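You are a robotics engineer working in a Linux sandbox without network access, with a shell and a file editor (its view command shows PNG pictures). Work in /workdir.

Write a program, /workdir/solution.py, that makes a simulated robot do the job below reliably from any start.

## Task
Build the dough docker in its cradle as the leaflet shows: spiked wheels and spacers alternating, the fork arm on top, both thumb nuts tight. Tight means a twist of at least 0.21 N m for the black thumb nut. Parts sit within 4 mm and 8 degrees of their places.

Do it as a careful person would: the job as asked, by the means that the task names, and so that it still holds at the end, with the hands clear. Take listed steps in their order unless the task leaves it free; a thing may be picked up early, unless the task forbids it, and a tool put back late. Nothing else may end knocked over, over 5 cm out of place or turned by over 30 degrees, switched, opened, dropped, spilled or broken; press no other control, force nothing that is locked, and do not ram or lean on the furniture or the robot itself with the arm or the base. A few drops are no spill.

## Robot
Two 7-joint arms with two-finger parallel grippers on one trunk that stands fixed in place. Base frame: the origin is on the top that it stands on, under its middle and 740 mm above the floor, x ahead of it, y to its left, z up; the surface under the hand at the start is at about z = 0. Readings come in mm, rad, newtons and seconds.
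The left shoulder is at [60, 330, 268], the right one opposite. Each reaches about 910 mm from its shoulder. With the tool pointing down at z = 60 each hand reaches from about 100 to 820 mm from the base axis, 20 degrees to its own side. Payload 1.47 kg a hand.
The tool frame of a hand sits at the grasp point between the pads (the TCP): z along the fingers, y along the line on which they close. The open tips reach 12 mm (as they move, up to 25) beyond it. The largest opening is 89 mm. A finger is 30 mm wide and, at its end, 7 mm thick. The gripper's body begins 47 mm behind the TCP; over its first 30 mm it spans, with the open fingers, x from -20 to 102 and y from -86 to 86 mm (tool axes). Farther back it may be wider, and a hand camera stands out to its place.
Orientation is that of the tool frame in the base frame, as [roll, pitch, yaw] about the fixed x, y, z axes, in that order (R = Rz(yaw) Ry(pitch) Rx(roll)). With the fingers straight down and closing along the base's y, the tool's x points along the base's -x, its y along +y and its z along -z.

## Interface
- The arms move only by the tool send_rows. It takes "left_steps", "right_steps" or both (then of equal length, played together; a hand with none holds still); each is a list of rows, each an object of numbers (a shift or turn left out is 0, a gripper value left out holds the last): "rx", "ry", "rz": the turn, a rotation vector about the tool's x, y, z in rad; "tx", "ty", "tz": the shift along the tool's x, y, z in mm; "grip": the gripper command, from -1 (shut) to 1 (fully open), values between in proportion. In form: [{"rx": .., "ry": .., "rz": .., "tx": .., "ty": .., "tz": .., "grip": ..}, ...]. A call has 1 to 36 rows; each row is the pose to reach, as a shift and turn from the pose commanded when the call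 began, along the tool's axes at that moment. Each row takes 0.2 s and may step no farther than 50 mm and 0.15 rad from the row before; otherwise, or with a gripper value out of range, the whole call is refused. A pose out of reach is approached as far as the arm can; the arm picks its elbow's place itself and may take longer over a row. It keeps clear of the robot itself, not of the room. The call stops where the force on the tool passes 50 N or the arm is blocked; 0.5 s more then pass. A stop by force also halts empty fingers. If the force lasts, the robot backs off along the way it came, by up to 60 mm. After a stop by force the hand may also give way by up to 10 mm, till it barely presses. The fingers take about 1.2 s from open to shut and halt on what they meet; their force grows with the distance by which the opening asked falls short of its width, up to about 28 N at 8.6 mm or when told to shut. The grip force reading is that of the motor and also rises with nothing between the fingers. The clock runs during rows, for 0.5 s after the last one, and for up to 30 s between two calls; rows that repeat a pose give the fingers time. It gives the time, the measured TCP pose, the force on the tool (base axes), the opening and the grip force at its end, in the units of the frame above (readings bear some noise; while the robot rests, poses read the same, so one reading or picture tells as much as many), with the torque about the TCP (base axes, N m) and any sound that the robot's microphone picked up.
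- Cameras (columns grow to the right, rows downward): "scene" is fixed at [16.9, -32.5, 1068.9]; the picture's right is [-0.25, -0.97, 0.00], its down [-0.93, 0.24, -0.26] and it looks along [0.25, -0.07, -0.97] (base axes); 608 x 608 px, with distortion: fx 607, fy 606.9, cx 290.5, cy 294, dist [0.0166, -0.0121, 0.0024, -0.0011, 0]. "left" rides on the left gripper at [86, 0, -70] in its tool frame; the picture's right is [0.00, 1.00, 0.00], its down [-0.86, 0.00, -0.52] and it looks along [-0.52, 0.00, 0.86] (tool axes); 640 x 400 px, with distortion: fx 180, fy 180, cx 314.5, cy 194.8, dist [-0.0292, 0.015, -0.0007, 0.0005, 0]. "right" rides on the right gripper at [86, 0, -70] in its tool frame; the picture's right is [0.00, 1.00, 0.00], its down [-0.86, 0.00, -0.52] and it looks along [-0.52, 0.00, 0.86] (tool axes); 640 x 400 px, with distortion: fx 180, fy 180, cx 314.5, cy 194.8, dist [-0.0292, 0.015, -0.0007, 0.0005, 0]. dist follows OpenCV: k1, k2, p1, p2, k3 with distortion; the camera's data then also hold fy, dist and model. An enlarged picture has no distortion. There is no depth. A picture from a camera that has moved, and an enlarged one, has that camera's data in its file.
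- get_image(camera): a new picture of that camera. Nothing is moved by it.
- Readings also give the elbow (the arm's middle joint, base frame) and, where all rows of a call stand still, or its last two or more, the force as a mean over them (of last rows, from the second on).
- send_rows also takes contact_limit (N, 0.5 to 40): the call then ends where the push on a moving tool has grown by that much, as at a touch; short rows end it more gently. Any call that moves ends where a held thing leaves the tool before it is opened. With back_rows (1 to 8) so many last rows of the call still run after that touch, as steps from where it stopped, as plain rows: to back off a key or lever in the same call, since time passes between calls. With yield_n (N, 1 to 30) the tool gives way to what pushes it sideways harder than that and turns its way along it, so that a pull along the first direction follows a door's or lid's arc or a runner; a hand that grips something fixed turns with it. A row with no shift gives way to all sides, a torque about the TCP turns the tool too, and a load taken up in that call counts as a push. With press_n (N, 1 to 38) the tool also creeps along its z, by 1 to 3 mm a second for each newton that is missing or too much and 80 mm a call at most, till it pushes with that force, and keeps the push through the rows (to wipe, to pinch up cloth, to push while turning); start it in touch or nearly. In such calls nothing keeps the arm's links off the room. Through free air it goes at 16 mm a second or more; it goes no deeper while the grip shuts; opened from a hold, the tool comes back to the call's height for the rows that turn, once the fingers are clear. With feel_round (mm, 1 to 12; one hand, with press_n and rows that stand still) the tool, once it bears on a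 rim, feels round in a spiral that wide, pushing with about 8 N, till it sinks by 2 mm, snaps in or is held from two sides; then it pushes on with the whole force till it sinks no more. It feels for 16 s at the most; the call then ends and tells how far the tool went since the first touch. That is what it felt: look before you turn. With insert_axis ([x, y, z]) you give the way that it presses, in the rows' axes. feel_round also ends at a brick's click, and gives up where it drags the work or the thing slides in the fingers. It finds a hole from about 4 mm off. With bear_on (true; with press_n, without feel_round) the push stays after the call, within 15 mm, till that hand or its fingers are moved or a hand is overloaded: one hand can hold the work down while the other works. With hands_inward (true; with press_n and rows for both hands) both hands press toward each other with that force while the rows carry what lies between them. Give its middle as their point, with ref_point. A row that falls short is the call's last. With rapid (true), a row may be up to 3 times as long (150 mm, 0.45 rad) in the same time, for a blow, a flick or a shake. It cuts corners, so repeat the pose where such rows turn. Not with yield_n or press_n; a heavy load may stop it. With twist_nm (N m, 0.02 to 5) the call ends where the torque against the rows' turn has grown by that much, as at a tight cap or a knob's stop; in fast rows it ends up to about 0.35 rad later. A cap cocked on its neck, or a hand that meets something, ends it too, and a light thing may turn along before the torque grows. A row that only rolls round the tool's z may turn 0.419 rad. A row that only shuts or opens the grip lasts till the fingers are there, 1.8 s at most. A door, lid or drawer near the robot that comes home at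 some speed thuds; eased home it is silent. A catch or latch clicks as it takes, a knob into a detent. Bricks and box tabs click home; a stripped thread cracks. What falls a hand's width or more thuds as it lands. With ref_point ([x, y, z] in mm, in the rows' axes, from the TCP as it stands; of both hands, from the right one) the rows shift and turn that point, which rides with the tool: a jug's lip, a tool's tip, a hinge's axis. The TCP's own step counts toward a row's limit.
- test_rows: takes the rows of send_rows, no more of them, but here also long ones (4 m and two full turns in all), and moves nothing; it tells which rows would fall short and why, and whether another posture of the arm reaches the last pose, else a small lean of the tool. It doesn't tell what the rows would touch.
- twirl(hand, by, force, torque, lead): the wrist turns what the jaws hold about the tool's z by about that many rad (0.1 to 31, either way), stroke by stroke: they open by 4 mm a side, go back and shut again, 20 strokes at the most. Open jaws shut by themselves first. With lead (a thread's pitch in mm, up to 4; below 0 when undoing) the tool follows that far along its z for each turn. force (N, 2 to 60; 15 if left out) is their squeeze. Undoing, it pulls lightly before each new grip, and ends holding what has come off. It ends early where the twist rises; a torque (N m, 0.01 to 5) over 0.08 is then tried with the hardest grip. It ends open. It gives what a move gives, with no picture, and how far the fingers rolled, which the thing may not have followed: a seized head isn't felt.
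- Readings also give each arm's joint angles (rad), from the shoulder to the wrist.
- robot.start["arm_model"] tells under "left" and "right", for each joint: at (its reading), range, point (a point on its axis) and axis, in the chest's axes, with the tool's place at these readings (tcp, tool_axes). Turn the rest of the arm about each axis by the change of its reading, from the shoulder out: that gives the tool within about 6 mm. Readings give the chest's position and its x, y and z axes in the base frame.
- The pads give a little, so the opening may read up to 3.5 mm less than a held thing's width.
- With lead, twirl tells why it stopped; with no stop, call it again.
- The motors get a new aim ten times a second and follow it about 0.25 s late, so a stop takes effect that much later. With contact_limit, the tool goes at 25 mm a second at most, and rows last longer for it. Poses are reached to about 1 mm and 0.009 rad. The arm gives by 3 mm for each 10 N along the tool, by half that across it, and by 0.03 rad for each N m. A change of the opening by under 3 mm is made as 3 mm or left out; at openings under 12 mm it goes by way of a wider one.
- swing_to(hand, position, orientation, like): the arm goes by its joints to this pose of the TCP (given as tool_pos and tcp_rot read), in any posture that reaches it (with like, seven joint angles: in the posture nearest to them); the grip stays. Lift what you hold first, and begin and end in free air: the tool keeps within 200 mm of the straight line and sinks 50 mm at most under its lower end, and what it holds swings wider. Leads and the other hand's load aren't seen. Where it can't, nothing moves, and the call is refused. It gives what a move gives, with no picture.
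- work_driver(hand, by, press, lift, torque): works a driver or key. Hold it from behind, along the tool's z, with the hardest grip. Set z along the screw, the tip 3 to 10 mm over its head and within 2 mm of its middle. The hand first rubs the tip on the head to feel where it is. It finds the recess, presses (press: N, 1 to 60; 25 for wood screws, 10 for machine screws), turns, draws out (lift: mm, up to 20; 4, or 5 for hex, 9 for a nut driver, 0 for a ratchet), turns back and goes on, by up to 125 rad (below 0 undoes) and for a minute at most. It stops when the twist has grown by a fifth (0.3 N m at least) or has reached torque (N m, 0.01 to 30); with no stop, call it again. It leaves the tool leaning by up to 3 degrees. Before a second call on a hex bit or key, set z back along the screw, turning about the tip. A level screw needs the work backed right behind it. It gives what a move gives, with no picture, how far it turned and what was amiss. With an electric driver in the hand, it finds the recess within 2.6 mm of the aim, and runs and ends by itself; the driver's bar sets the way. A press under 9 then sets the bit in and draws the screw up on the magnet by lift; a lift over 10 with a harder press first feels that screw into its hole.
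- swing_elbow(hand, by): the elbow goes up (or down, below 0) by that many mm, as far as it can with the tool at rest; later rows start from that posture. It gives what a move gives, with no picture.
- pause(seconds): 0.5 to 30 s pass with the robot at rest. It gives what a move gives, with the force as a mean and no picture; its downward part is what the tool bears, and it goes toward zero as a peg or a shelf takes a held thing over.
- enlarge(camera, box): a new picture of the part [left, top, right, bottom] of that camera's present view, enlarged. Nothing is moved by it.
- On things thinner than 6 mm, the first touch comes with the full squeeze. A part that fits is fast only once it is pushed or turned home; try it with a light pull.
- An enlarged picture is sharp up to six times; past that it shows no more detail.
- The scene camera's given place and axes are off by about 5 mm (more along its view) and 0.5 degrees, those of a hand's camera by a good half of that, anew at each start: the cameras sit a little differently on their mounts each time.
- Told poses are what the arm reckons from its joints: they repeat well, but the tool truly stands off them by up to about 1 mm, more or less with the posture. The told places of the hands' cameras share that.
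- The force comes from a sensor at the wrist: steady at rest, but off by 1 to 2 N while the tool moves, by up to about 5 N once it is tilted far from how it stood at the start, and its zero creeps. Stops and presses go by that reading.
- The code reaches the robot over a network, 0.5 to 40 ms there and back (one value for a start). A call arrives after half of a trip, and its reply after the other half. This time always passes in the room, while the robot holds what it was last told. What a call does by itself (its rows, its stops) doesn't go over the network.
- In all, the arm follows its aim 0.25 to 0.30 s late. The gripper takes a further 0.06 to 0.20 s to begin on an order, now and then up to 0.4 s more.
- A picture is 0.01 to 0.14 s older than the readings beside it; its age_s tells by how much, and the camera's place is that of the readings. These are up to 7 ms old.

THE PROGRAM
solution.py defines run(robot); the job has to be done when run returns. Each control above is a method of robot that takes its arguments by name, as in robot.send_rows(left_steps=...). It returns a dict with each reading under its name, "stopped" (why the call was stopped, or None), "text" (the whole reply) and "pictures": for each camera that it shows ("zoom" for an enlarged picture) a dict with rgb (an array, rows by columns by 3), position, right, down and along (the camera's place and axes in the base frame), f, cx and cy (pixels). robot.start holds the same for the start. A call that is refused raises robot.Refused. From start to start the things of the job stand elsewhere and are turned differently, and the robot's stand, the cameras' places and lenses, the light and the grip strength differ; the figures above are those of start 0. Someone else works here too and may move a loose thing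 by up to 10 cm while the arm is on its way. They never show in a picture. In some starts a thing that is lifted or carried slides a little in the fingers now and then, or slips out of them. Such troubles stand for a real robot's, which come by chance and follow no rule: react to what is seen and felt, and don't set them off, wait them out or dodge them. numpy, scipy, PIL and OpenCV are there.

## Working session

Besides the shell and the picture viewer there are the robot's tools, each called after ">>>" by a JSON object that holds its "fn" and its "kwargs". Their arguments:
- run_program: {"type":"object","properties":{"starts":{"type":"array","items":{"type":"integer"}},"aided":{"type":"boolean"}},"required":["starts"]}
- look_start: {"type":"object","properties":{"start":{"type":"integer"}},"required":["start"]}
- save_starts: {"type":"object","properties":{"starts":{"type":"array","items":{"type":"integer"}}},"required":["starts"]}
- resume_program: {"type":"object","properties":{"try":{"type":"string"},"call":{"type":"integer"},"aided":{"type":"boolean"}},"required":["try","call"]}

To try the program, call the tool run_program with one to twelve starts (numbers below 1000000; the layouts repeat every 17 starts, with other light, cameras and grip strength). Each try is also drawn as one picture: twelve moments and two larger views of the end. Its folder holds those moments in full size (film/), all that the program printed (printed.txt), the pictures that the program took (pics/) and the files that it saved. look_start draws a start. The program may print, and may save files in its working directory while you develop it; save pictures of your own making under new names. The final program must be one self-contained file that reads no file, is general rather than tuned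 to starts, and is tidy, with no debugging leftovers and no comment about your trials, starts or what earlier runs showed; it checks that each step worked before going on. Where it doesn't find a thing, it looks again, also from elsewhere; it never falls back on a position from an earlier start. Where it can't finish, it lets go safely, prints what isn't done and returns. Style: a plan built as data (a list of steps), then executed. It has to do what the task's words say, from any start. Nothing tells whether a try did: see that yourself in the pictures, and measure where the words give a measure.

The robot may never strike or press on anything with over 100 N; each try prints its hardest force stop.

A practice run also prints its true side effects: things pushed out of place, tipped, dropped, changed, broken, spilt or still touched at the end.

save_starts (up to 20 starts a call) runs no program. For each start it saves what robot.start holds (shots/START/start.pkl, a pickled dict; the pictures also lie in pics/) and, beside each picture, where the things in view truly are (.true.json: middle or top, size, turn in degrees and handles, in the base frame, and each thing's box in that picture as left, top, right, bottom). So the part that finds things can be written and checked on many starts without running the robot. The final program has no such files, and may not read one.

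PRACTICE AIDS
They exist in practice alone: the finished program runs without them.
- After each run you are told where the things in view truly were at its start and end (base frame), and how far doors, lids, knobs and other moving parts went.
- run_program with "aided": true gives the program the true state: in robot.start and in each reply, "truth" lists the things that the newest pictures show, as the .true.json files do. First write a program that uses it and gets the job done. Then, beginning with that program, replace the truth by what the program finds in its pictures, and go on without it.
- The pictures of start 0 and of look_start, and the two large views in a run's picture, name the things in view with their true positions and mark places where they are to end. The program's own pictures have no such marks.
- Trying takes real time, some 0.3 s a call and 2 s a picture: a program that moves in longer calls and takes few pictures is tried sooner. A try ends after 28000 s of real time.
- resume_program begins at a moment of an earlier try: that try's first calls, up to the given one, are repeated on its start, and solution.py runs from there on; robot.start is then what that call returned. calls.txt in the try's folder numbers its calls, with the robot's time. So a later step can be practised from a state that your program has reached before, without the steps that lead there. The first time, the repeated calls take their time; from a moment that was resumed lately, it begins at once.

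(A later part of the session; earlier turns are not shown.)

```bash
cd /workdir; for s in 0 1; do T=runs/020_start$s/trace.txt; grep -E '^(TIME|CALIB|BOARD|EXAM)' $T | cut -c1-200; grep -A14 '^#13[6-7]' $T | cut -c1-220 | head -30; done; head -50 runs/020_start0/prof.txt | cut -c1-130; wc -l solution.py
```

```text
CALIBRATE right 0.89 [ 328.67 -205.37   23.  ] tilt 0.12 [2.13 0.18 2.1 ] [0.07 0.41 0.37]
CALIBRATE left 0.88 [ 329.65 -204.44   23.01] tilt 0.20 [ 1.42 -0.81  2.44] [-0.25  0.08 -0.04]
BOARD [ 304.55 -171.37   14.  ] -0.2250847010518461
EXAMINE cradle 0.9 [ 329.67 -204.17   22.84] yaw 36.6 tilt 0.4
EXAMINE frame 0.65 [ 419.92 -465.24   18.11] yaw -90.0 tilt 0.2
EXAMINE spiked wheel 0.8 [314.65 196.11  31.72] yaw 0.0 tilt 0.1
EXAMINE spiked wheel 0.7 [314.31 107.9   30.22] yaw -0.0 tilt 0.3
EXAMINE spiked wheel 0.79 [404.83 107.91  32.41] yaw 0.0 tilt 0.3
EXAMINE spiked wheel 0.7 [314.58  19.27  31.12] yaw -0.0 tilt 0.3
EXAMINE spiked wheel 0.77 [405.08 195.58  31.83] yaw 0.1 tilt 0.5
EXAMINE spiked wheel 0.78 [224.67  19.98  30.96] yaw -0.0 tilt 0.2
EXAMINE spiked wheel 0.8 [404.78  19.81  31.44] yaw 0.1 tilt 0.3
EXAMINE spacer 0.93 [ 299.35 -370.12   19.38] yaw -0.0 tilt 0.4
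EXAMINE spacer 0.89 [ 286.61 -548.98   18.81] yaw -0.0 tilt 0.6
EXAMINE spacer 0.85 [ 270.94 -408.11   19.4 ] yaw -0.0 tilt 0.3
EXAMINE spacer 0.83 [ 212.18 -509.86   19.96] yaw -0.0 tilt 0.5
EXAMINE spacer 0.86 [ 114.6  -524.74    4.2 ] yaw -0.0 tilt 0.3
EXAMINE spacer 0.73 [ 138.03 -401.36   12.34] yaw 0.0 tilt 51.8
EXAMINE fork arm 0.87 [ 361.09 -459.87   29.49] yaw 89.9 tilt 0.7
EXAMINE thumb nut 0.69 [215.19 106.66  22.51] yaw 0.3 tilt 0.6
EXAMINE thumb nut 0.78 [170.53 241.92  22.95] yaw -0.0 tilt 0.5
TIME 339 {'swing_to': 97, 'enlarge': 40, 'send_rows': 14} cpu 185 cores 2 Sat Dec 26 02:12:23 2026
#136 377s swing r  [409.8, -311.6, 390.1] F [0.6, -0.5, -3.8] M [0.01, 0.01, 0.04] w 26.9 28.4
#137 381s swing r  [480.3, -92.7, 257.3] F [0.2, -0.6, -4.0] M [0.17, 0.01, -0.01] w 26.9 28.4
#138 enlarge right 
follow cradle 0.69 [ 328.78 -205.64   22.96] by [-0.89 -1.47  0.12] [-0.3   0.25 -0.05]
#139 382s send_ r  [424.6, -134.6, 257.7] F [0.2, -0.4, -3.8] M [0.15, 0.0, 0.01] w 26.9 27.8
#140 389s send_ r {'contact_limit': 7.0} [356.7, -184.2, 134.2] F [0.2, -0.6, -4.2] M [0.15, 0.03, -0.01] w 26.9 28.0
#141 enlarge right 
follow cradle 0.67 [ 328.83 -205.44   22.79] by [ 0.05  0.19 -0.18] [-0.01  0.04 -0.03]
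held 0.9 [-35.55   0.15  82.14] by [0.37 0.37 0.56] [-0.04  0.15  0.08]
#142 390s send_ r {'contact_limit': 7.0} [357.9, -184.6, 127.0] F [0.5, -0.7, -4.0] M [0.16, 0.05, -0.03] w 26.9 27.6
#143 392s send_ r {'contact_limit': 4.0} [357.3, -184.1, 119.0] F [0.4, -0.6, -4.0] M [0.16, 0.03, -0.02] w 26.9 28.0 stopped in row 7 (right hand): the force on the tool changed by as much as was asked; the commanded po
height 8.0 of 0.0 0.0 (0, 0) at [-0.16  0.29]
#144 393s send_ r {'contact_limit': 7.0} [357.1, -184.4, 123.3] F [0.6, -0.8, -3.9] M [0.19, 0.05, -0.04] w 26.9 27.7
#145 395s send_ r {'contact_limit': 4.0} [357.7, -184.5, 111.3] F [0.3, -0.9, -3.3] M [0.16, 0.04, -0.03] w 26.9 28.0 stopped in row 8 (right hand): the force on the tool changed by as much as was asked; the commanded po
height 0.33 of 0.0 0.0 (0, 0) at [-0.08 -0.25]
#146 396s send_ r  [357.6, -184.5, 111.2] F [0.2, -0.9, 0.1] M [0.15, 0.07, -0.02] w 39.1 0.1
CALIBRATE right 0.85 [ 481.27 -241.87   23.  ] tilt 0.81 [-2.32  1.22  7.28] [ 0.32  0.12 -0.06]
CALIBRATE left 0.88 [ 482.47 -240.44   22.99] tilt 0.83 [2.31 1.3  0.07] [ 0.14  0.25 -0.27]
BOARD [ 354.25 -171.37   14.  ] -0.00746455012305224
EXAMINE cradle 0.88 [ 483.03 -240.46   23.28] yaw 176.4 tilt 1.0
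EXAMINE frame 0.67 [ 470.28 -464.96   19.85] yaw -89.9 tilt 0.2
EXAMINE spiked wheel 0.72 [365.06 107.61  33.08] yaw 0.0 tilt 0.1
EXAMINE spiked wheel 0.73 [364.95 195.25  33.51] yaw 0.1 tilt 0.2
EXAMINE spiked wheel 0.74 [364.72  19.52  33.07] yaw -0.0 tilt 0.2
EXAMINE spiked wheel 0.7 [454.52 107.54  33.55] yaw 0.0 tilt 0.2
EXAMINE spiked wheel 0.77 [455.17  19.11  33.11] yaw 0.1 tilt 0.2
EXAMINE spiked wheel 0.72 [454.55 195.52  32.94] yaw 0.0 tilt 0.4
EXAMINE spiked wheel 0.74 [274.09  19.52  34.69] yaw 0.0 tilt 0.1
EXAMINE spacer 0.93 [ 380.41 -589.37   19.6 ] yaw 0.0 tilt 0.2
EXAMINE spacer 0.91 [ 258.2  -556.28   20.91] yaw 0.0 tilt 0.4
EXAMINE spacer 0.95 [ 350.55 -432.36   19.46] yaw -0.0 tilt 0.3
EXAMINE spacer 0.93 [ 324.33 -375.18   21.32] yaw -0.0 tilt 0.6
EXAMINE spacer 0.87 [ 200.12 -474.07   21.63] yaw -0.0 tilt 0.7
EXAMINE spacer 0.9 [ 179.89 -331.44    7.96] yaw 0.0 tilt 0.5
EXAMINE fork arm 0.83 [ 410.62 -460.37   31.51] yaw 89.9 tilt 0.4
EXAMINE thumb nut 0.7 [226.87  85.59  23.73] yaw 0.0 tilt 0.7
EXAMINE thumb nut 0.75 [184.83 219.02  17.1 ] yaw -1.9 tilt 55.3
TIME 338 {'swing_to': 98, 'enlarge': 39, 'send_rows': 23} cpu 179 cores 2 Sat Dec 26 02:12:24 2026
#136 381s send_ r  [450.2, -238.0, 258.3] F [-0.3, 0.4, -3.7] M [-0.03, 0.08, -0.03] w 26.7 22.9
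#137 387s send_ r {'contact_limit': 7.0} [448.1, -240.2, 135.5] F [-0.2, 0.2, -3.7] M [-0.02, 0.08, -0.02] w 26.7 22.9
#138 enlarge right 
follow cradle 0.55 [ 480.23 -242.12   22.61] by [ 0.64  0.01 -0.49] [ 0.07 -0.41  0.06]
held 0.68 [-39.4    0.28  82.47] by [-2.66  0.35  1.08] [0.06 0.15 0.03]
#139 389s send_ r {'contact_limit': 7.0} [450.8, -239.3, 130.1] F [-0.2, 0.2, -3.7] M [-0.02, 0.07, -0.02] w 26.7 22.7
#140 390s send_ r {'contact_limit': 4.0} [450.8, -239.3, 123.4] F [0.0, 0.2, -2.8] M [-0.08, 0.05, -0.05] w 26.7 22.6 stopped in row 7 (right hand): the force on the tool changed by as much as was asked; the commanded po
height 9.27 of 0.0 0.0 (0, 0) at [-0.25  0.22]
#141 391s send_ r {'contact_limit': 7.0} [450.7, -239.0, 127.5] F [-0.2, 0.4, -3.7] M [-0.04, 0.07, -0.03] w 26.7 22.8
#142 393s send_ r {'contact_limit': 4.0} [451.7, -238.9, 123.5] F [0.0, 0.6, -3.0] M [-0.02, 0.08, -0.04] w 26.7 23.0 stopped in row 5 (right hand): the force on the tool changed by as much as was asked; the commanded po
height 9.37 of 0.0 0.0 (0, 0) at [ 0.33 -0.32]
#143 393s send_ r {'contact_limit': 7.0} [451.6, -239.4, 127.4] F [-0.1, 0.6, -3.5] M [-0.06, 0.1, -0.06] w 26.7 22.2
#144 395s send_ r {'contact_limit': 4.0} [451.9, -239.1, 123.6] F [-0.2, 0.7, -2.9] M [-0.06, 0.07, -0.06] w 26.7 23.3 stopped in row 5 (right hand): the force on the tool changed by as much as was asked; the commanded p
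height 9.48 of 0.0 0.0 (0.7, 0) at [ 0.5  -0.05]
#145 396s send_ r {'contact_limit': 7.0} [450.1, -239.3, 126.7] F [-0.2, 0.4, -3.7] M [-0.04, 0.07, -0.03] w 26.7 23.3
#146 397s send_ r {'contact_limit': 4.0} [451.1, -239.4, 123.7] F [0.0, 0.3, -3.2] M [-0.02, 0.01, -0.03] w 26.7 22.7 stopped in row 4 (right hand): the force on the tool changed by as much as was asked; the commanded po
         26329034 function calls (26312493 primitive calls) in 338.937 seconds

   Ordered by: cumulative time
   List reduced from 703 to 60 due to restriction <60>

   ncalls  tottime  percall  cumtime  percall filename:lineno(function)
        1    0.005    0.005  339.011  339.011 solution.py:1516(run)
        1    0.006    0.006  314.139  314.139 solution.py:1151(survey)
        6    0.001    0.000  214.749   35.792 solution.py:1116(find)
      150    0.009    0.000  152.859    1.019 solution.py:1554(call)
      902  151.427    0.168  151.427    0.168 {built-in method select.select}
        7    0.002    0.000  150.191   21.456 solution.py:1100(hints)
       18    0.026    0.001  110.791    6.155 solution.py:1109(examine)
       56    0.158    0.003  105.546    1.885 solution.py:1033(go_and_see)
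       58    0.001    0.000  103.152    1.778 solution.py:1027(travel)
       63    0.002    0.000  103.139    1.637 solution.py:1001(swing)
       56    0.001    0.000  101.952    1.821 solution.py:643(spots)
       40    0.798    0.020  100.562    2.514 solution.py:588(outline_spots)
       72    0.007    0.000   97.577    1.355 solution.py:855(swing)
     2904   96.605    0.033   96.605    0.033 {matchTemplate}
       18    0.003    0.000   95.615    5.312 solution.py:1080(views_of)
      260    0.088    0.000   64.009    0.246 solution.py:549(best_match)
      166    0.006    0.000   63.348    0.382 solution.py:574(recognise)
       60    0.003    0.000   41.183    0.686 solution.py:874(look)
    13959    2.497    0.000   35.829    0.003 solution.py:473(agreement)
       52    0.002    0.000   35.037    0.674 solution.py:1074(look)
    24250    0.867    0.000   34.118    0.001 solution.py:444(outline)
    11817    0.063    0.000   32.058    0.003 {built-in method builtins.sum}
    24546    0.036    0.000   31.995    0.001 solution.py:553(<genexpr>)
        2    0.001    0.000   31.463   15.732 solution.py:1136(calibrate)
    28971   13.726    0.000   27.983    0.001 solution.py:409(shows)
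     1011    1.725    0.002   24.848    0.025 solution.py:498(fit)
        1    0.000    0.000   23.497   23.497 solution.py:1480(perform)
        1    0.000    0.000   18.291   18.291 solution.py:1095(sweep)
        8    0.001    0.000   18.291    2.286 solution.py:1089(tile)
       18    0.000    0.000   14.291    0.794 solution.py:829(send)
   108750    4.869    0.000   13.150    0.000 solution.py:130(hides)
        1    0.000    0.000   13.002   13.002 solution.py:1411(insert)
       22    0.001    0.000   12.617    0.573 solution.py:835(line)
  2391224   10.880    0.000   10.880    0.000 {method 'reduce' of 'numpy.ufunc' objects}
        1    0.000    0.000   10.022   10.022 solution.py:1363(fetch)
        1    0.000    0.000    9.740    9.740 solution.py:1324(pick)
       13    0.000    0.000    7.991    0.615 solution.py:850(glide)
    80947    7.742    0.000    7.892    0.000 solution.py:397(project)
       59    0.000    0.000    7.041    0.119 solution.py:1022(park)
     1009    0.040    0.000    6.099    0.006 solution.py:535(support)
   133200    0.901    0.000    5.886    0.000 solution.py:33(pose)
1589 solution.py
```

```bash
cd /workdir && wc -l src/*.py && ls runs | tail -12
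```

```text
  106 src/a_base.py
  100 src/b_shapes.py
  140 src/c_parts.py
  140 src/d_view.py
  184 src/e_fit.py
  213 src/f_arm.py
  177 src/g_pilot.py
  118 src/h_scout.py
  315 src/i_fitter.py
   45 src/j_plan.py
 1538 total
012_start2
013_start2
014_start2
015_start2
016_start2
017_start2
018_start2
019_start2
020_start0
020_start1
020_start16
020_start6
```

```bash
cd /workdir && cat src/a_*.py src/b_*.py src/c_*.py
```

```text
"""Builds the dough docker in its cradle: frame, wheels and spacers, fork arm, thumb nuts.

Lengths are in mm, angles in rad, poses are 4 x 4 matrices in the base frame.
"""
import copy
import functools
import itertools
import math
from dataclasses import dataclass

import cv2
import numpy as np
from scipy import ndimage
from scipy.spatial.transform import Rotation

# ---------------------------------------------------------------- geometry

UP = np.array([0.0, 0.0, 1.0])


class Trouble(Exception):
    """A step did not work out."""


def wrap(angle, period=2 * math.pi):
    return (angle + period / 2) % period - period / 2


def unit(vector):
    return vector / np.linalg.norm(vector, axis=-1, keepdims=True)


def pose(position=(0, 0, 0), turn=(0, 0, 0)):
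    """A pose from a position and a rotation vector."""
    result = np.eye(4)
    result[:3, :3] = cv2.Rodrigues(np.array(turn, float))[0]
    result[:3, 3] = position
    return result


def upright(position, yaw=0.0):
    return pose(position, (0, 0, yaw))


def shifted(frame, shift):
    result = frame.copy()
    result[:3, 3] += shift
    return result


def turn_of(frame):
    return Rotation.from_matrix(frame[:3, :3]).as_rotvec()


def yaw_of(frame):
    return math.atan2(frame[1, 0], frame[0, 0])


def tilt_of(frame):
    return math.acos(np.clip(frame[2, 2], -1, 1))


def apply(frame, points):
    return np.asarray(points, float) @ frame[:3, :3].T + frame[:3, 3]


def inverse(frame):
    return np.linalg.inv(frame)


def tool_pose(position, heading, lean=0.0):
    """Fingers down, the camera looking toward `heading`; a lean above 0 raises the camera."""
    return upright(position, heading) @ np.diag([-1.0, 1.0, -1.0, 1.0]) @ pose(turn=(0, lean, 0))


def heading_of(tool):
    return math.atan2(-tool[0, 1], tool[1, 1])


def twist_between(start, end):
    """The shift and the rotation vector that lead from one pose to another, in the first one's axes."""
    change = inverse(start) @ end
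    return np.array([change[:3, 3], turn_of(change)])


def between(start, end, pace):
    """Poses along the straight way from one pose to another, at most `pace` mm apart."""
    twist = twist_between(start, end)
    count = max(math.ceil(max(np.linalg.norm(twist, axis=1) * (1, 200)) / pace), 1)
    return [start @ pose(*twist * (index + 1) / count) for index in range(count)]


def level_distance(one, other):
    return math.hypot(one[0] - other[0], one[1] - other[1])


def grid(*axes):
    """All points of the lattice spanned by the given coordinates."""
    return np.stack(np.meshgrid(*axes, indexing="ij"), -1).reshape(-1, len(axes)).astype(float)


def compass(angles):
    angles = np.asarray(angles, float)
    return np.stack([np.cos(angles), np.sin(angles), np.zeros_like(angles)], -1)


# ---------------------------------------------------------------- solids and their edges

@dataclass
class Solid:
    """A box, or a cylinder about its z, given by its middle's pose and its half sizes."""
    frame: np.ndarray
    half: np.ndarray
    round: bool = False

    def at(self, frame):
        return Solid(frame @ self.frame, self.half, self.round)

    def local(self, points):
        return (points - self.frame[:3, 3]) @ self.frame[:3, :3]

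    def distance(self, points):
        """The points' distances from the surface, below 0 inside."""
        local = np.abs(self.local(points))
        if self.round:
            local = np.stack([np.hypot(local[..., 0], local[..., 1]), local[..., 2]], -1)
        over = local - self.half[-local.shape[-1]:]
        return np.linalg.norm(np.maximum(over, 0), axis=-1) + np.minimum(over.max(-1), 0)

    def hides(self, eye, points, swell):
        """Which points lie behind this solid, grown by `swell`, as seen from the eye."""
        start = self.local(eye)
        way = self.local(points) - start + 1e-9
        half = self.half + swell
        near, far = np.sort([(-half - start) / way, (half - start) / way], axis=0)
        enter, leave = np.maximum(near.max(-1), 0), np.minimum(far.min(-1), 1)
        if self.round:
            square = (way[:, :2] ** 2).sum(-1)
            middle = -(way[:, :2] @ start[:2]) / square
            spread = np.sqrt(np.maximum(middle ** 2 - (start[:2] @ start[:2] - half[0] ** 2) / square, 0))
            enter, leave = np.maximum(enter, middle - spread), np.minimum(leave, middle + spread)
        return enter < leave

    def skin(self, spacing):
        """Points spread over the surface."""
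        counts = np.ceil(2 * self.half / spacing).astype(int) + 1
        points = grid(*(np.linspace(-1, 1, count) for count in counts))
        points = points[np.abs(points).max(1) == 1]
        if self.round:
            points[:, :2] /= np.maximum(np.linalg.norm(points[:, :2], axis=1, keepdims=True), 1)
        return apply(self.frame, points * self.half)


def box(x, y, z):
    spans = np.sort(np.array([x, y, z], float))
    return Solid(pose(spans.mean(1)), (spans[:, 1] - spans[:, 0]) / 2)


def cylinder(radius, z, frame=np.eye(4)):
    return Solid(frame @ pose((0, 0, np.mean(z))), np.array([radius, radius, (z[1] - z[0]) / 2]), True)


def rod(start, end, radius):
    way = end - start
    turn = unit(np.cross(UP, way) + 1e-9) * math.acos(unit(way)[2])
    return cylinder(radius, (0, np.linalg.norm(way)), pose(start, turn))


def is_clear(points, solids, margin=0.3):
    """Whether all the points keep a margin from all the solids."""
    few = points[::max(len(points) // 400, 1)]
    middle = few.mean(0)
    radius = np.linalg.norm(few - middle, axis=1).max()
    return not any(solid.distance(middle) < radius + margin + 30 and solid.distance(few).min() < margin + 30
                   and solid.distance(points).min() < margin for solid in solids)


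# A sample of an edge is a row of seven: a point, the edge's direction there and a radius. With a
# radius the point lies on the axis of something round, whose outline shows that far beside it.

def ring(radius, z, count=24):
    angles = np.arange(count) * 2 * math.pi / count
    return np.column_stack([radius * compass(angles) + z * UP, compass(angles + math.pi / 2), np.zeros(count)])


def stroke(start, end, count, radii=(0, 0)):
    start, end = np.array(start, float), np.array(end, float)
    parts = (np.arange(count)[:, None] + 0.5) / count
    return np.column_stack([start + parts * (end - start), np.tile(unit(end - start), (count, 1)),
                            radii[0] + parts * (radii[1] - radii[0])])


def flanks(start, end, radii, count):
    return np.vstack([stroke(start, end, count, side * np.array(radii)) for side in (1, -1)])


def rectangle(x, y, z, counts):
    corners = [(x[0], y[0], z), (x[1], y[0], z), (x[1], y[1], z), (x[0], y[1], z)]
    return np.vstack([stroke(corners[side - 1], corners[side], counts[1 - side % 2]) for side in range(4)])


def placed(frame, *edges):
    edges = np.vstack(edges)
    return np.column_stack([apply(frame, edges[:, :3]), edges[:, 3:6] @ frame[:3, :3].T, edges[:, 6]])


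# ---------------------------------------------------------------- the parts

@dataclass(eq=False)
class Shape:
    """What a kind of thing looks like and how much room it takes, in its own frame."""
    name: str
    solids: list                # hide its own edges
    edges: np.ndarray
    count: int = 1
    rim: list = ()              # take up room as well
    holder: list = ()           # what it stands on at first
    period: float = 2 * math.pi  # it looks the same after this turn about z; 0 for any turn
    reversible: bool = False
    face: float = None          # the height of the edges that give it away from above
    tint: str = None            # the colour that gives it away
    floors: tuple = ()          # heights that it may rest on
    tilts: tuple = ()           # tilts, in degrees, that it may rest at
    width: float = 0.0          # between the jaws
    grip: np.ndarray = None     # the tool's axes in a square grasp, at the point held
    bites: tuple = (3.0,)       # how far the finger tips may reach past that point

    def __post_init__(self):
        self.bulk = [*self.solids, *self.rim]
        self.hull = np.vstack([solid.skin(max(solid.half) / 4) for solid in self.bulk])
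        self.size = float(np.linalg.norm(self.hull, axis=1).max())
        self.turns = np.arange(0, 2 * math.pi - 0.01, self.period or math.pi / 12)
        if self.grip is None:
            self.grip = tool_pose(0, 0.0)

    def foot(self, frame):
        """The height of its lowest point in that pose."""
        return float(apply(frame, self.hull)[:, 2].min())


BOARD_TOP = 14.0
AXLE, POST = pose((-85, 0, 0)), pose((-25, 0, 0))
COLLAR_TOP, SHOULDER, STUD_TOP, HANDLE_HEIGHT = 11.0, 137.6, 154.6, 74.0
SEAT = pose((20.2, 0, 0))
POCKET_DEPTH = 8.0


def model_frame():
    handle = pose((0, 0, HANDLE_HEIGHT), (0, math.pi / 2, 0))
    solids = [box((-100, -10), (-13, 13), (0, 7.2)), cylinder(10.5, (0, COLLAR_TOP), AXLE),
              cylinder(13.5, (1, 96), handle), cylinder(9.5, (-3, 100), handle), cylinder(5, (-25, 0), handle)]
    edges = [rectangle((-99.5, -10.5), (-12.5, 12.5), 7.6, (10, 5)), placed(AXLE, ring(10.5, COLLAR_TOP, 16)),
             placed(handle, flanks((0, 0, 3), (0, 0, 94), (13.5, 13.5), 10), ring(13.5, 1, 16), ring(13.5, 96, 16))]
    for column, radius in ((AXLE, 6.0), (POST, 7.0)):
        solids += [cylinder(radius, (0, SHOULDER - 1), column), cylinder(3, (SHOULDER - 1, STUD_TOP - 1), column)]
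        edges.append(placed(column, flanks((0, 0, 15), (0, 0, 134), (radius, radius), 8), ring(2, STUD_TOP, 16),
                            flanks((0, 0, 140), (0, 0, 153), (3, 3), 3), ring(radius, SHOULDER - 1, 16),
                            ring(radius - 1, SHOULDER, 16)))
    stand = [box((-115, 90), (-80, 25), (-4, 0)), box((58, 78), (-14, 14), (0, 60))]
    studs = [cylinder(7, (SHOULDER - 1, STUD_TOP), column) for column in (AXLE, POST)]
    return Shape("frame", solids, np.vstack(edges), rim=studs, holder=stand, tint="blue", floors=(18, 23, BOARD_TOP),
                 width=27.0, grip=tool_pose((8, 0, 78), 0.0, 0.58), bites=(13.0,))


def model_cradle():
    rest = (77.5, 92.5)
    solids = [box((-125, 125), (-50, 50), (-9, 0)), box(rest, (-19.7, 19.7), (0, 60))]
    edges = [rectangle((-124.2, 124.2), (-49.2, 49.2), 0, (14, 7))]
    for side in (1, -1):
        solids += [box((-86.8, 17.2), (14 * side, 20 * side), (0, POCKET_DEPTH)),
                   box((-34.8 + 46 * side, -34.8 + 52 * side), (-20, 20), (0, POCKET_DEPTH)),
                   box(rest, (15 * side, 19.7 * side), (60, 74))]
        edges += [rectangle(rest, (15 * side, 19.7 * side), 74, (3, 1)),
                  *(stroke((x, 19.7 * side, 3), (x, 19.7 * side, 71), 6) for x in rest)]
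    for length, width in ((51.9, 19.9), (46.0, 14.0)):
        edges += [rectangle((-34.8 - length, -34.8 + length), (-width, width), z, (12, 6)) for z in (0, 7.8)]
    return Shape("cradle", solids, np.vstack(edges), face=7.8, floors=(BOARD_TOP,))


def model_wheel():
    spike = np.vstack([flanks((18.5, 0, 0), (26, 0, 0), (3.2, 2.3), 2), stroke((28.5, -1, 0), (28.5, 1, 0), 1)])
    edges = [ring(17, 4.3), ring(6.5, 4.3, 16), *(placed(upright(0, k * math.pi / 6), spike) for k in range(12))]
    peg = [box((-30, 30), (-30, 30), (-17, -13)), cylinder(10, (-13, -5)), cylinder(5.5, (-5, 5))]
    return Shape("spiked wheel", [cylinder(17, (-4.3, 4.3))], np.vstack(edges), 7,
                 rim=[cylinder(28.5, (-2, 2)), cylinder(16, (-5, 5))], holder=peg, period=math.pi / 6,
                 reversible=True, face=0.0, floors=(26, BOARD_TOP, 0), tilts=(15, 30, 50), width=54.7,
                 grip=tool_pose(0, math.pi / 12), bites=(5.0, 3.0))


def model_spacer():
    edges = [flanks((0, 0, -3.8), (0, 0, 3.8), (12.5, 12.5), 3)]
    for z in (3.8, -3.8):
        edges += [ring(12.5, z), ring(6.5, z, 16)]
    return Shape("spacer", [cylinder(12.5, (-3.8, 3.8))], np.vstack(edges), 6, rim=[cylinder(11.8, (-4.5, 4.5))],
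                 period=0, reversible=True, tint="blue", floors=(BOARD_TOP, 0), tilts=(22, 45, 68, 90), width=25.0)


def model_fork():
    edges = [rectangle((-44.6, 44.6), (-12.6, 12.6), 3, (10, 4)),
             *(placed(pose((x, 0, 0)), ring(4, 3, 20)) for x in (-30, 30))]
    rails = [box((x - 3, x + 3), (-19, 19), (-11, -3)) for x in (-15, 15)]
    return Shape("fork arm", [box((-45, 45), (-13, 13), (-3, 3))], np.vstack(edges), holder=rails, period=math.pi,
                 reversible=True, face=3.0, floors=(26, BOARD_TOP, 0), tilts=(15, 30), width=26.0, bites=(2.0,))


def model_nut():
    edges = [ring(14.4, 9), ring(4, 9, 16), ring(14.8, -3.2), flanks((0, 0, -3), (0, 0, 8), (14.8, 14.8), 4),
             ring(6.8, -9, 16), flanks((0, 0, -9), (0, 0, -4), (7, 7), 2)]
    return Shape("thumb nut", [cylinder(14.4, (-3.2, 9)), cylinder(6.8, (-9, -3))], np.vstack(edges), 2, period=0,
                 face=9.0, tint="dark", floors=(BOARD_TOP, 0), tilts=(22, 45, 68, 90, 120, 150, 180), width=30.0,
                 bites=(4.0,))


def model_board():
    """The work board, with its top's middle as the origin; its holder is the room around it."""
    leaflet = Solid(pose((258, 272, 113), (0, 0.53, 0)), np.array([15.0, 225, 155]))
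    room = [box((-900, 900), (-1200, 1400), (-100, -BOARD_TOP)), box((-900, 900), (-900, -565), (-100, 1500)),
            box((365, 900), (-1200, 1400), (-100, 1500)), box((-300, 900), (817, 1400), (-100, 500)),
            cylinder(130, (-20, 30), pose((-15, 717, 0))), leaflet]
    return Shape("board", [box((-160, 160), (-440, 440), (-BOARD_TOP, 0))],
                 rectangle((-160, 160), (-440, 440), 0, (20, 50)), holder=room)


FRAME, CRADLE, WHEEL, SPACER, FORK, NUT, BOARD = (model() for model in (
    model_frame, model_cradle, model_wheel, model_spacer, model_fork, model_nut, model_board))


@dataclass(eq=False)
class Thing:
    """A thing whose pose is known."""
    shape: Shape
    frame: np.ndarray

    @property
    def position(self):
        return self.frame[:3, 3]

    @property
    def solids(self):
        return [solid.at(self.frame) for solid in self.shape.bulk]

    @property
    def hull(self):
        return apply(self.frame, self.shape.hull)
```

```bash
cd /workdir && cat src/d_*.py src/e_*.py
```

```text
# ---------------------------------------------------------------- pictures

FAINT_EDGE = 0.08


def camera_frame(picture):
    """The told pose of a picture's camera: x to the right, y down, z along its view."""
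    result = np.eye(4)
    axes = np.column_stack([picture["right"], picture["down"], picture["along"]])
    result[:3, :3] = Rotation.from_matrix(axes).as_matrix()
    result[:3, 3] = picture["position"]
    return result


def lookup(image, pixels):
    """An image's values at pixels given in an array of rows by columns by 2."""
    return cv2.remap(image, pixels.astype(np.float32), None, cv2.INTER_LINEAR, borderMode=cv2.BORDER_REPLICATE)


def slant_field(image, sigma):
    """Each pixel's edge normal at twice its angle, as long as the edge is clear (0 to 1)."""
    dx, dy = (cv2.Sobel(image, -1, *order, scale=1 / 8) for order in ((1, 0), (0, 1)))
    xx, yy, xy = (dx * dx).sum(-1), (dy * dy).sum(-1), (dx * dy).sum(-1)
    faint = (FAINT_EDGE * (image.mean(-1) + 20) / (2 * sigma + 1)) ** 2
    return np.dstack([xx - yy, 2 * xy]) / (xx + yy + faint)[..., None]


def slant(directions):
    """What slant_field holds on a clear edge that runs in the given direction."""
    x, y = unit(directions).T
    return np.column_stack([y * y - x * x, -2 * x * y])


class View:
    """A picture, its camera's pose, and the solids known to stand in front of the camera."""

    def __init__(self, picture, mend=np.eye(4), screens=()):
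        self.rgb = picture["rgb"]
        self.frame = camera_frame(picture) @ mend
        self.focal = np.array([picture["f"], picture.get("fy", picture["f"])])
        self.middle = np.array([picture["cx"], picture["cy"]])
        self.distortion = picture.get("dist")
        self.size = np.array(self.rgb.shape[1::-1])
        self.screens = list(screens)
        self.blurred, self.slants = {}, {}

    @property
    def eye(self):
        return self.frame[:3, 3]

    def project(self, points):
        local = (np.asarray(points, float) - self.eye) @ self.frame[:3, :3]
        flat = local[..., :2] / np.maximum(local[..., 2:], 1e-3)
        if self.distortion is not None:
            square = np.minimum((flat ** 2).sum(-1, keepdims=True), 5.0)
            flat = flat * (1 + self.distortion[0] * square + self.distortion[1] * square ** 2)
        return self.middle + self.focal * flat

    def grain(self, point):
        """The size of a pixel at a point."""
        return max(float((point - self.eye) @ self.frame[:3, 2]), 1.0) / self.focal[0]

    def shows(self, points):
        pixels = self.project(points)
        seen = ((pixels > 3) & (pixels < self.size - 4)).all(-1)
        rays = unit(points - self.eye)
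        for screen in self.screens:
            middle = screen.frame[:3, 3] - self.eye
            tangent = middle @ middle - screen.half @ screen.half
            near = seen & (rays @ middle > (math.sqrt(tangent) if tangent > 0 else -np.inf))
            if near.any():
                seen[near] = ~screen.hides(self.eye, points[near], 0.7)
        return seen

    def behind(self, screens):
        """The same view with more solids in front of the camera."""
        view = copy.copy(self)
        view.screens = self.screens + screens
        return view

    def blur(self, pixels):
        """The picture blurred by about that many pixels, and the exact number."""
        sigma = 2 ** (round(2 * math.log2(max(pixels, 0.7))) / 2)
        if sigma not in self.blurred:
            self.blurred[sigma] = cv2.GaussianBlur(self.rgb.astype(np.float32), (0, 0), sigma)
        return self.blurred[sigma], sigma

    def onto(self, point, height):
        """Where the line of sight through a point meets a height."""
        return self.eye + (point - self.eye) * (height - self.eye[2]) / (point[2] - self.eye[2])

    def from_above(self, xs, ys, height):
        """The picture redrawn on a level lattice (rows along y), and where it is valid."""
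        points = grid(xs, ys, [height])
        pixels = self.project(points).reshape(len(xs), len(ys), 2).transpose(1, 0, 2)
        return lookup(self.blur(0)[0], pixels), self.shows(points).reshape(len(xs), len(ys)).T

    def outline(self, shape, frame):
        """The visible edge points of a shape, and the way across the edge at each."""
        edges = placed(frame, shape.edges)
        across = np.cross(edges[:, 3:6], unit(edges[:, :3] - self.eye))
        seen = np.linalg.norm(across, axis=1) > 0.15
        across = unit(across + 1e-9)
        points = edges[:, :3] + across * edges[:, 6:]
        seen &= self.shows(points)
        for solid in shape.solids:
            seen &= ~solid.at(frame).hides(self.eye, points, -0.25)
        return points, across, seen

    def edges_near(self, points, across, reach):
        """For each point, how far across the likeliest edge lies, and how clear it is from 0 to 1."""
        grain = self.grain(points.mean(0))
        step = max(reach / 8, grain / 2)
        image, sigma = self.blur(0.8 * step / grain)
        offsets = np.arange(-10, 11) * step
        profile = lookup(image, self.project(points[:, None] + across[:, None] * offsets[:, None]))
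        slope = np.linalg.norm(profile[:, 2:] - profile[:, :-2], axis=-1)
        contrast = slope * (sigma + 0.5) * grain / step / (profile.mean((1, 2))[:, None] + 20)
        clear = (contrast ** 2 / (contrast ** 2 + FAINT_EDGE ** 2))[:, 1:-1]
        before, here, after = slope[:, :-2], slope[:, 1:-1], slope[:, 2:]
        peaks = (here > before) & (here >= after)
        where = offsets[2:-2] + step * (before - after) / np.minimum(2 * (before + after) - 4 * here, -1e-6)
        merit = peaks * clear * np.sqrt(here) * np.exp(-(offsets[2:-2] / (6 * step)) ** 2)
        best = np.arange(len(points)), merit.argmax(1)
        return (where * peaks)[best], (clear * peaks)[best]

    def agreement(self, shape, frame, shifts, scale):
        """For each shift of a shape, how well the picture's edges run along its outline, up to 1."""
        points, across, seen = self.outline(shape, frame)
        if seen.sum() < 8:
            return np.zeros(len(shifts))
        points, along = points[seen], np.cross(unit(points - self.eye), across)[seen]
        image, sigma = self.blur(scale / self.grain(frame[:3, 3]))
        if sigma not in self.slants:
            self.slants[sigma] = slant_field(image, sigma)
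        wanted = slant(self.project(points + 0.1 * along) - self.project(points))
        found = lookup(self.slants[sigma], self.project(points + shifts[:, None]))
        return np.einsum("spk,pk->s", found, wanted) / max(len(points), 0.3 * len(seen))


# ---------------------------------------------------------------- fitting shapes to pictures

# How far a pose may be off: along and about the thing's own x, y and z.
LYING = np.array([8, 8, 1.5, 0.01, 0.01, 0.2])
ANYHOW = np.array([8, 8, 8, 0.3, 0.3, 0.2])
SETTLED = np.array([3, 3, 0.4, 0.01, 0.01, 0.1])
HELD = np.array([3, 3, 3, 0.08, 0.08, 0.08])
BOARD_PLAY = np.array([15, 15, 0, 0, 0, 0.03])
CAMERA_PLAY = np.array([3, 3, 3, 0.006, 0.006, 0.006])


def fit(shape, frame, views, spread, reach=3.0, camera_spread=np.zeros(6)):
    """Draws a shape onto the edges within reach in the views. With a camera spread it also moves
    their cameras, all by the same step. Returns the shape's pose and that step."""
    scale = np.r_[spread, camera_spread]
    moved, mend = np.zeros(12), np.eye(4)
    for reach in np.r_[np.geomspace(reach, 0.6, 2 + round(2 * math.log2(reach / 0.6))), 0.6]:
        slopes, offsets, weights, tolerances = [], [], [], []
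        for view in views:
            points, across, seen = view.outline(shape, frame)
            if seen.sum() < 8:
                continue
            points, across = points[seen], across[seen]
            offset, clear = view.edges_near(points, across, reach)
            twists = []
            for origin in (frame, view.frame):
                normal = across @ origin[:3, :3]
                twists.append(np.hstack([normal, np.cross(apply(inverse(origin), points), normal)]))
            slopes.append(np.hstack([twists[0], -twists[1]]) * scale)
            offsets.append(offset)
            noise = 0.05 + 0.1 * reach + 0.5 * view.grain(frame[:3, 3])
            weights.append(clear / noise ** 2 * min(1, 25 / len(points)))
            tolerances.append(np.full(len(points), 1.5 * noise + 0.1 * reach))
        if not slopes:
            break
        slopes, offsets, weights, tolerances = map(np.concatenate, (slopes, offsets, weights, tolerances))
        step = np.zeros(12)
        for leniency in (3, 2, 1, 1):
            weighed = slopes.T * weights / (1 + ((offsets - slopes @ step) / (leniency * tolerances)) ** 2) ** 2
            step = np.linalg.solve(weighed @ slopes + np.eye(12), weighed @ offsets - moved)
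        moved += step
        own, camera = (pose(*twist) for twist in (step * scale).reshape(2, 2, 3))
        frame, mend = frame @ own, mend @ camera
        for view in views:
            view.frame = view.frame @ camera
    return frame, mend


def support(shape, frame, views):
    """The share of a shape's outline that lies on clear edges which run its way, from 0 to 1."""
    shares = []
    for view in views:
        points, across, seen = view.outline(shape, frame)
        if seen.sum() >= 8:
            offset, clear = view.edges_near(points[seen], across[seen], 0.6)
            grain = view.grain(frame[:3, 3])
            close = np.mean(clear * np.exp(-(offset / (0.35 + grain)) ** 2))
            along = view.agreement(shape, frame, np.zeros((1, 3)), 0.3)[0]
            shares.append(math.sqrt(max(close * along, 0)))
    return float(np.mean(shares)) if shares else 0.0


def best_match(shape, guesses, shifts, views, spread, tries=4):
    """Tries each guessed pose at each shift and fits the likeliest. Returns support and pose."""
    ranked = []
    for guess in guesses:
        scores = sum(view.agreement(shape, guess, shifts, 1.0) for view in views)
        ranked.append((scores.max(), shifted(guess, shifts[scores.argmax()])))
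    ranked.sort(key=lambda entry: -entry[0])
    fitted = [fit(shape, guess, views, spread)[0] for _, guess in ranked[:tries]]
    return max(((support(shape, frame, views), frame) for frame in fitted), key=lambda entry: entry[0])


def level_shifts(radius):
    steps = np.arange(-radius, radius + 0.1, 1.5)
    return grid(steps, steps, [0])


def stances(shape, spot, view, tilts):
    """Poses in which a shape may rest on the view's line of sight through a spot, turned about like it."""
    yaws = (-0.09, 0, 0.09) if shape.period and tilts == (0,) else (0,)
    for tilt, yaw, floor in itertools.product(np.radians(tilts), yaws, shape.floors):
        for bearing in np.arange(12 if 0 < tilt < 3 else 1) * math.pi / 6:
            frame = pose(turn=tilt * compass(bearing)) @ upright(0, yaw_of(spot) + yaw)
            yield shifted(frame, view.onto(spot[:3, 3], floor - shape.foot(frame)))


def recognise(shape, spot, views, radius=7.5):
    """The pose of a shape near a spot, lying flat or else in any way, with its support."""
    shifts = level_shifts(radius)
    best = best_match(shape, stances(shape, spot, views[0], (0,)), shifts, views, LYING * (1, 1, 3, 2, 2, 1))
    if best[0] < PLAIN and shape.tilts:
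        tilted = best_match(shape, stances(shape, spot, views[0], shape.tilts), shifts, views, ANYHOW, 6)
        if tilted[0] > best[0] + 0.03:
            return tilted
    return best


PLAIN = 0.8


def outline_spots(shape, view, xs, ys):
    """Poses where the picture, seen from above, has edges like those of the shape's face."""
    height = shape.floors[0] - shape.foot(np.eye(4))
    image, valid = view.from_above(xs, ys, height + shape.face)
    field = (slant_field(cv2.GaussianBlur(image, (0, 0), 0.8), 1.2) * valid[..., None]).astype(np.float32)
    edges = shape.edges[np.abs(shape.edges[:, 2] - shape.face) < 0.5]
    edges[:, :3] += np.cross(edges[:, 3:6], UP) * edges[:, 6:]
    pitch = xs[1] - xs[0]
    half = math.ceil(np.linalg.norm(edges[:, :2], axis=1).max() / pitch) + 1
    field = np.pad(field, ((half, half), (half, half), (0, 0)))
    yaws = np.linspace(0, shape.period, max(math.ceil(shape.period * half / 3), 1), endpoint=False)
    best, best_yaw = np.zeros(valid.shape), np.zeros(valid.shape)
    for yaw in yaws:
        turned = placed(upright(0, yaw), edges)
        pattern = np.zeros((2 * half + 1, 2 * half + 1, 2), np.float32)
        columns, rows = np.round(turned[:, :2] / pitch).astype(int).T + half
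        np.add.at(pattern, (rows, columns), slant(turned[:, 3:5]) / len(edges))
        score = cv2.matchTemplate(field, pattern, cv2.TM_CCORR)
        best_yaw[score > best] = yaw
        best = np.maximum(best, score)
    rows, columns = np.nonzero((best == ndimage.maximum_filter(best, 25)) & (best > 0.4))
    order = np.argsort(-best[rows, columns])[:shape.count + 4]
    return [upright((xs[columns[k]], ys[rows[k]], height), best_yaw[rows[k], columns[k]]) for k in order]


def blueness(rgb):
    return (rgb[..., 2] - rgb[..., 0]) / (rgb[..., 2] + rgb[..., 0] + 20)


def tint_spots(shape, view, xs, ys):
    """Poses where the picture has a patch of the shape's colour and of about its size."""
    height = 18 + HANDLE_HEIGHT if shape is FRAME else BOARD_TOP + 11
    image, valid = view.from_above(xs, ys, height)
    if shape.tint == "blue":
        mask = blueness(image) > 0.17
    else:
        red = image[..., 0].astype(np.uint8)
        mask = red < 0.72 * cv2.medianBlur(red, 71)
    mask = ndimage.binary_opening(ndimage.binary_fill_holes(mask & valid), iterations=2)
    labels, count = ndimage.label(mask)
    spots = []
    for index in range(1, count + 1):
        rows, columns = np.nonzero(labels == index)
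        points = np.column_stack([xs[columns], ys[rows], np.full(len(rows), height)])
        area = len(points) * (xs[1] - xs[0]) ** 2
        if shape is FRAME and area > 1500:
            long_way = np.linalg.eigh(np.cov(points[:, :2].T))[1][:, 1]
            for turn in (0, math.pi):
                yaw = math.atan2(long_way[1], long_way[0]) + turn
                spots.append(upright(points.mean(0), yaw) @ pose((-48.5, 0, -HANDLE_HEIGHT)))
        elif shape is not FRAME and 120 < area < 2000:
            spots.append(pose(points.mean(0)))
    return spots


def spots(shape, view, area):
    """Poses worth trying for a shape in the part of the picture that shows an area."""
    xs, ys = (np.arange(values.min(), values.max(), 1.2) for values in area.T[:2])
    return ((outline_spots(shape, view, xs, ys) if shape.face is not None else [])
            + (tint_spots(shape, view, xs, ys) if shape.tint else []))


def board_pose(views):
    """The pose of the board-sized rectangle that holds the most brown, or None if there is too little."""
    pitch = 5.0
    xs, ys, offsets = np.arange(0, 800, pitch), np.arange(-1000, 1000, pitch), np.arange(-550, 551, pitch)
    brown = np.zeros((len(ys), len(xs)), np.float32)
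    for view in views:
        image, valid = view.from_above(xs, ys, BOARD_TOP)
        redness = (image[..., 0] - image[..., 1]) / (image[..., 0] + image[..., 1] + 10)
        if valid.any():
            brown[valid & (redness > np.percentile(redness[valid], 30) + 0.04)] = 1
    options = []
    for yaw in np.radians(np.arange(-30, 31, 1.5)):
        outside = BOARD.solids[0].at(upright(0, yaw)).distance(grid(offsets, offsets, [-1]))
        pattern = (2.0 * (outside < 0) - (outside < 40)).reshape(len(offsets), -1).T
        score = cv2.filter2D(brown, -1, pattern / (outside < 0).sum(), borderType=cv2.BORDER_CONSTANT)
        row, column = np.unravel_index(score.argmax(), score.shape)
        options.append((score.max(), upright((xs[column], ys[row], BOARD_TOP), yaw)))
    score, frame = max(options, key=lambda option: option[0])
    return fit(BOARD, frame, views, BOARD_PLAY, reach=25)[0] if score > 0.3 else None
```

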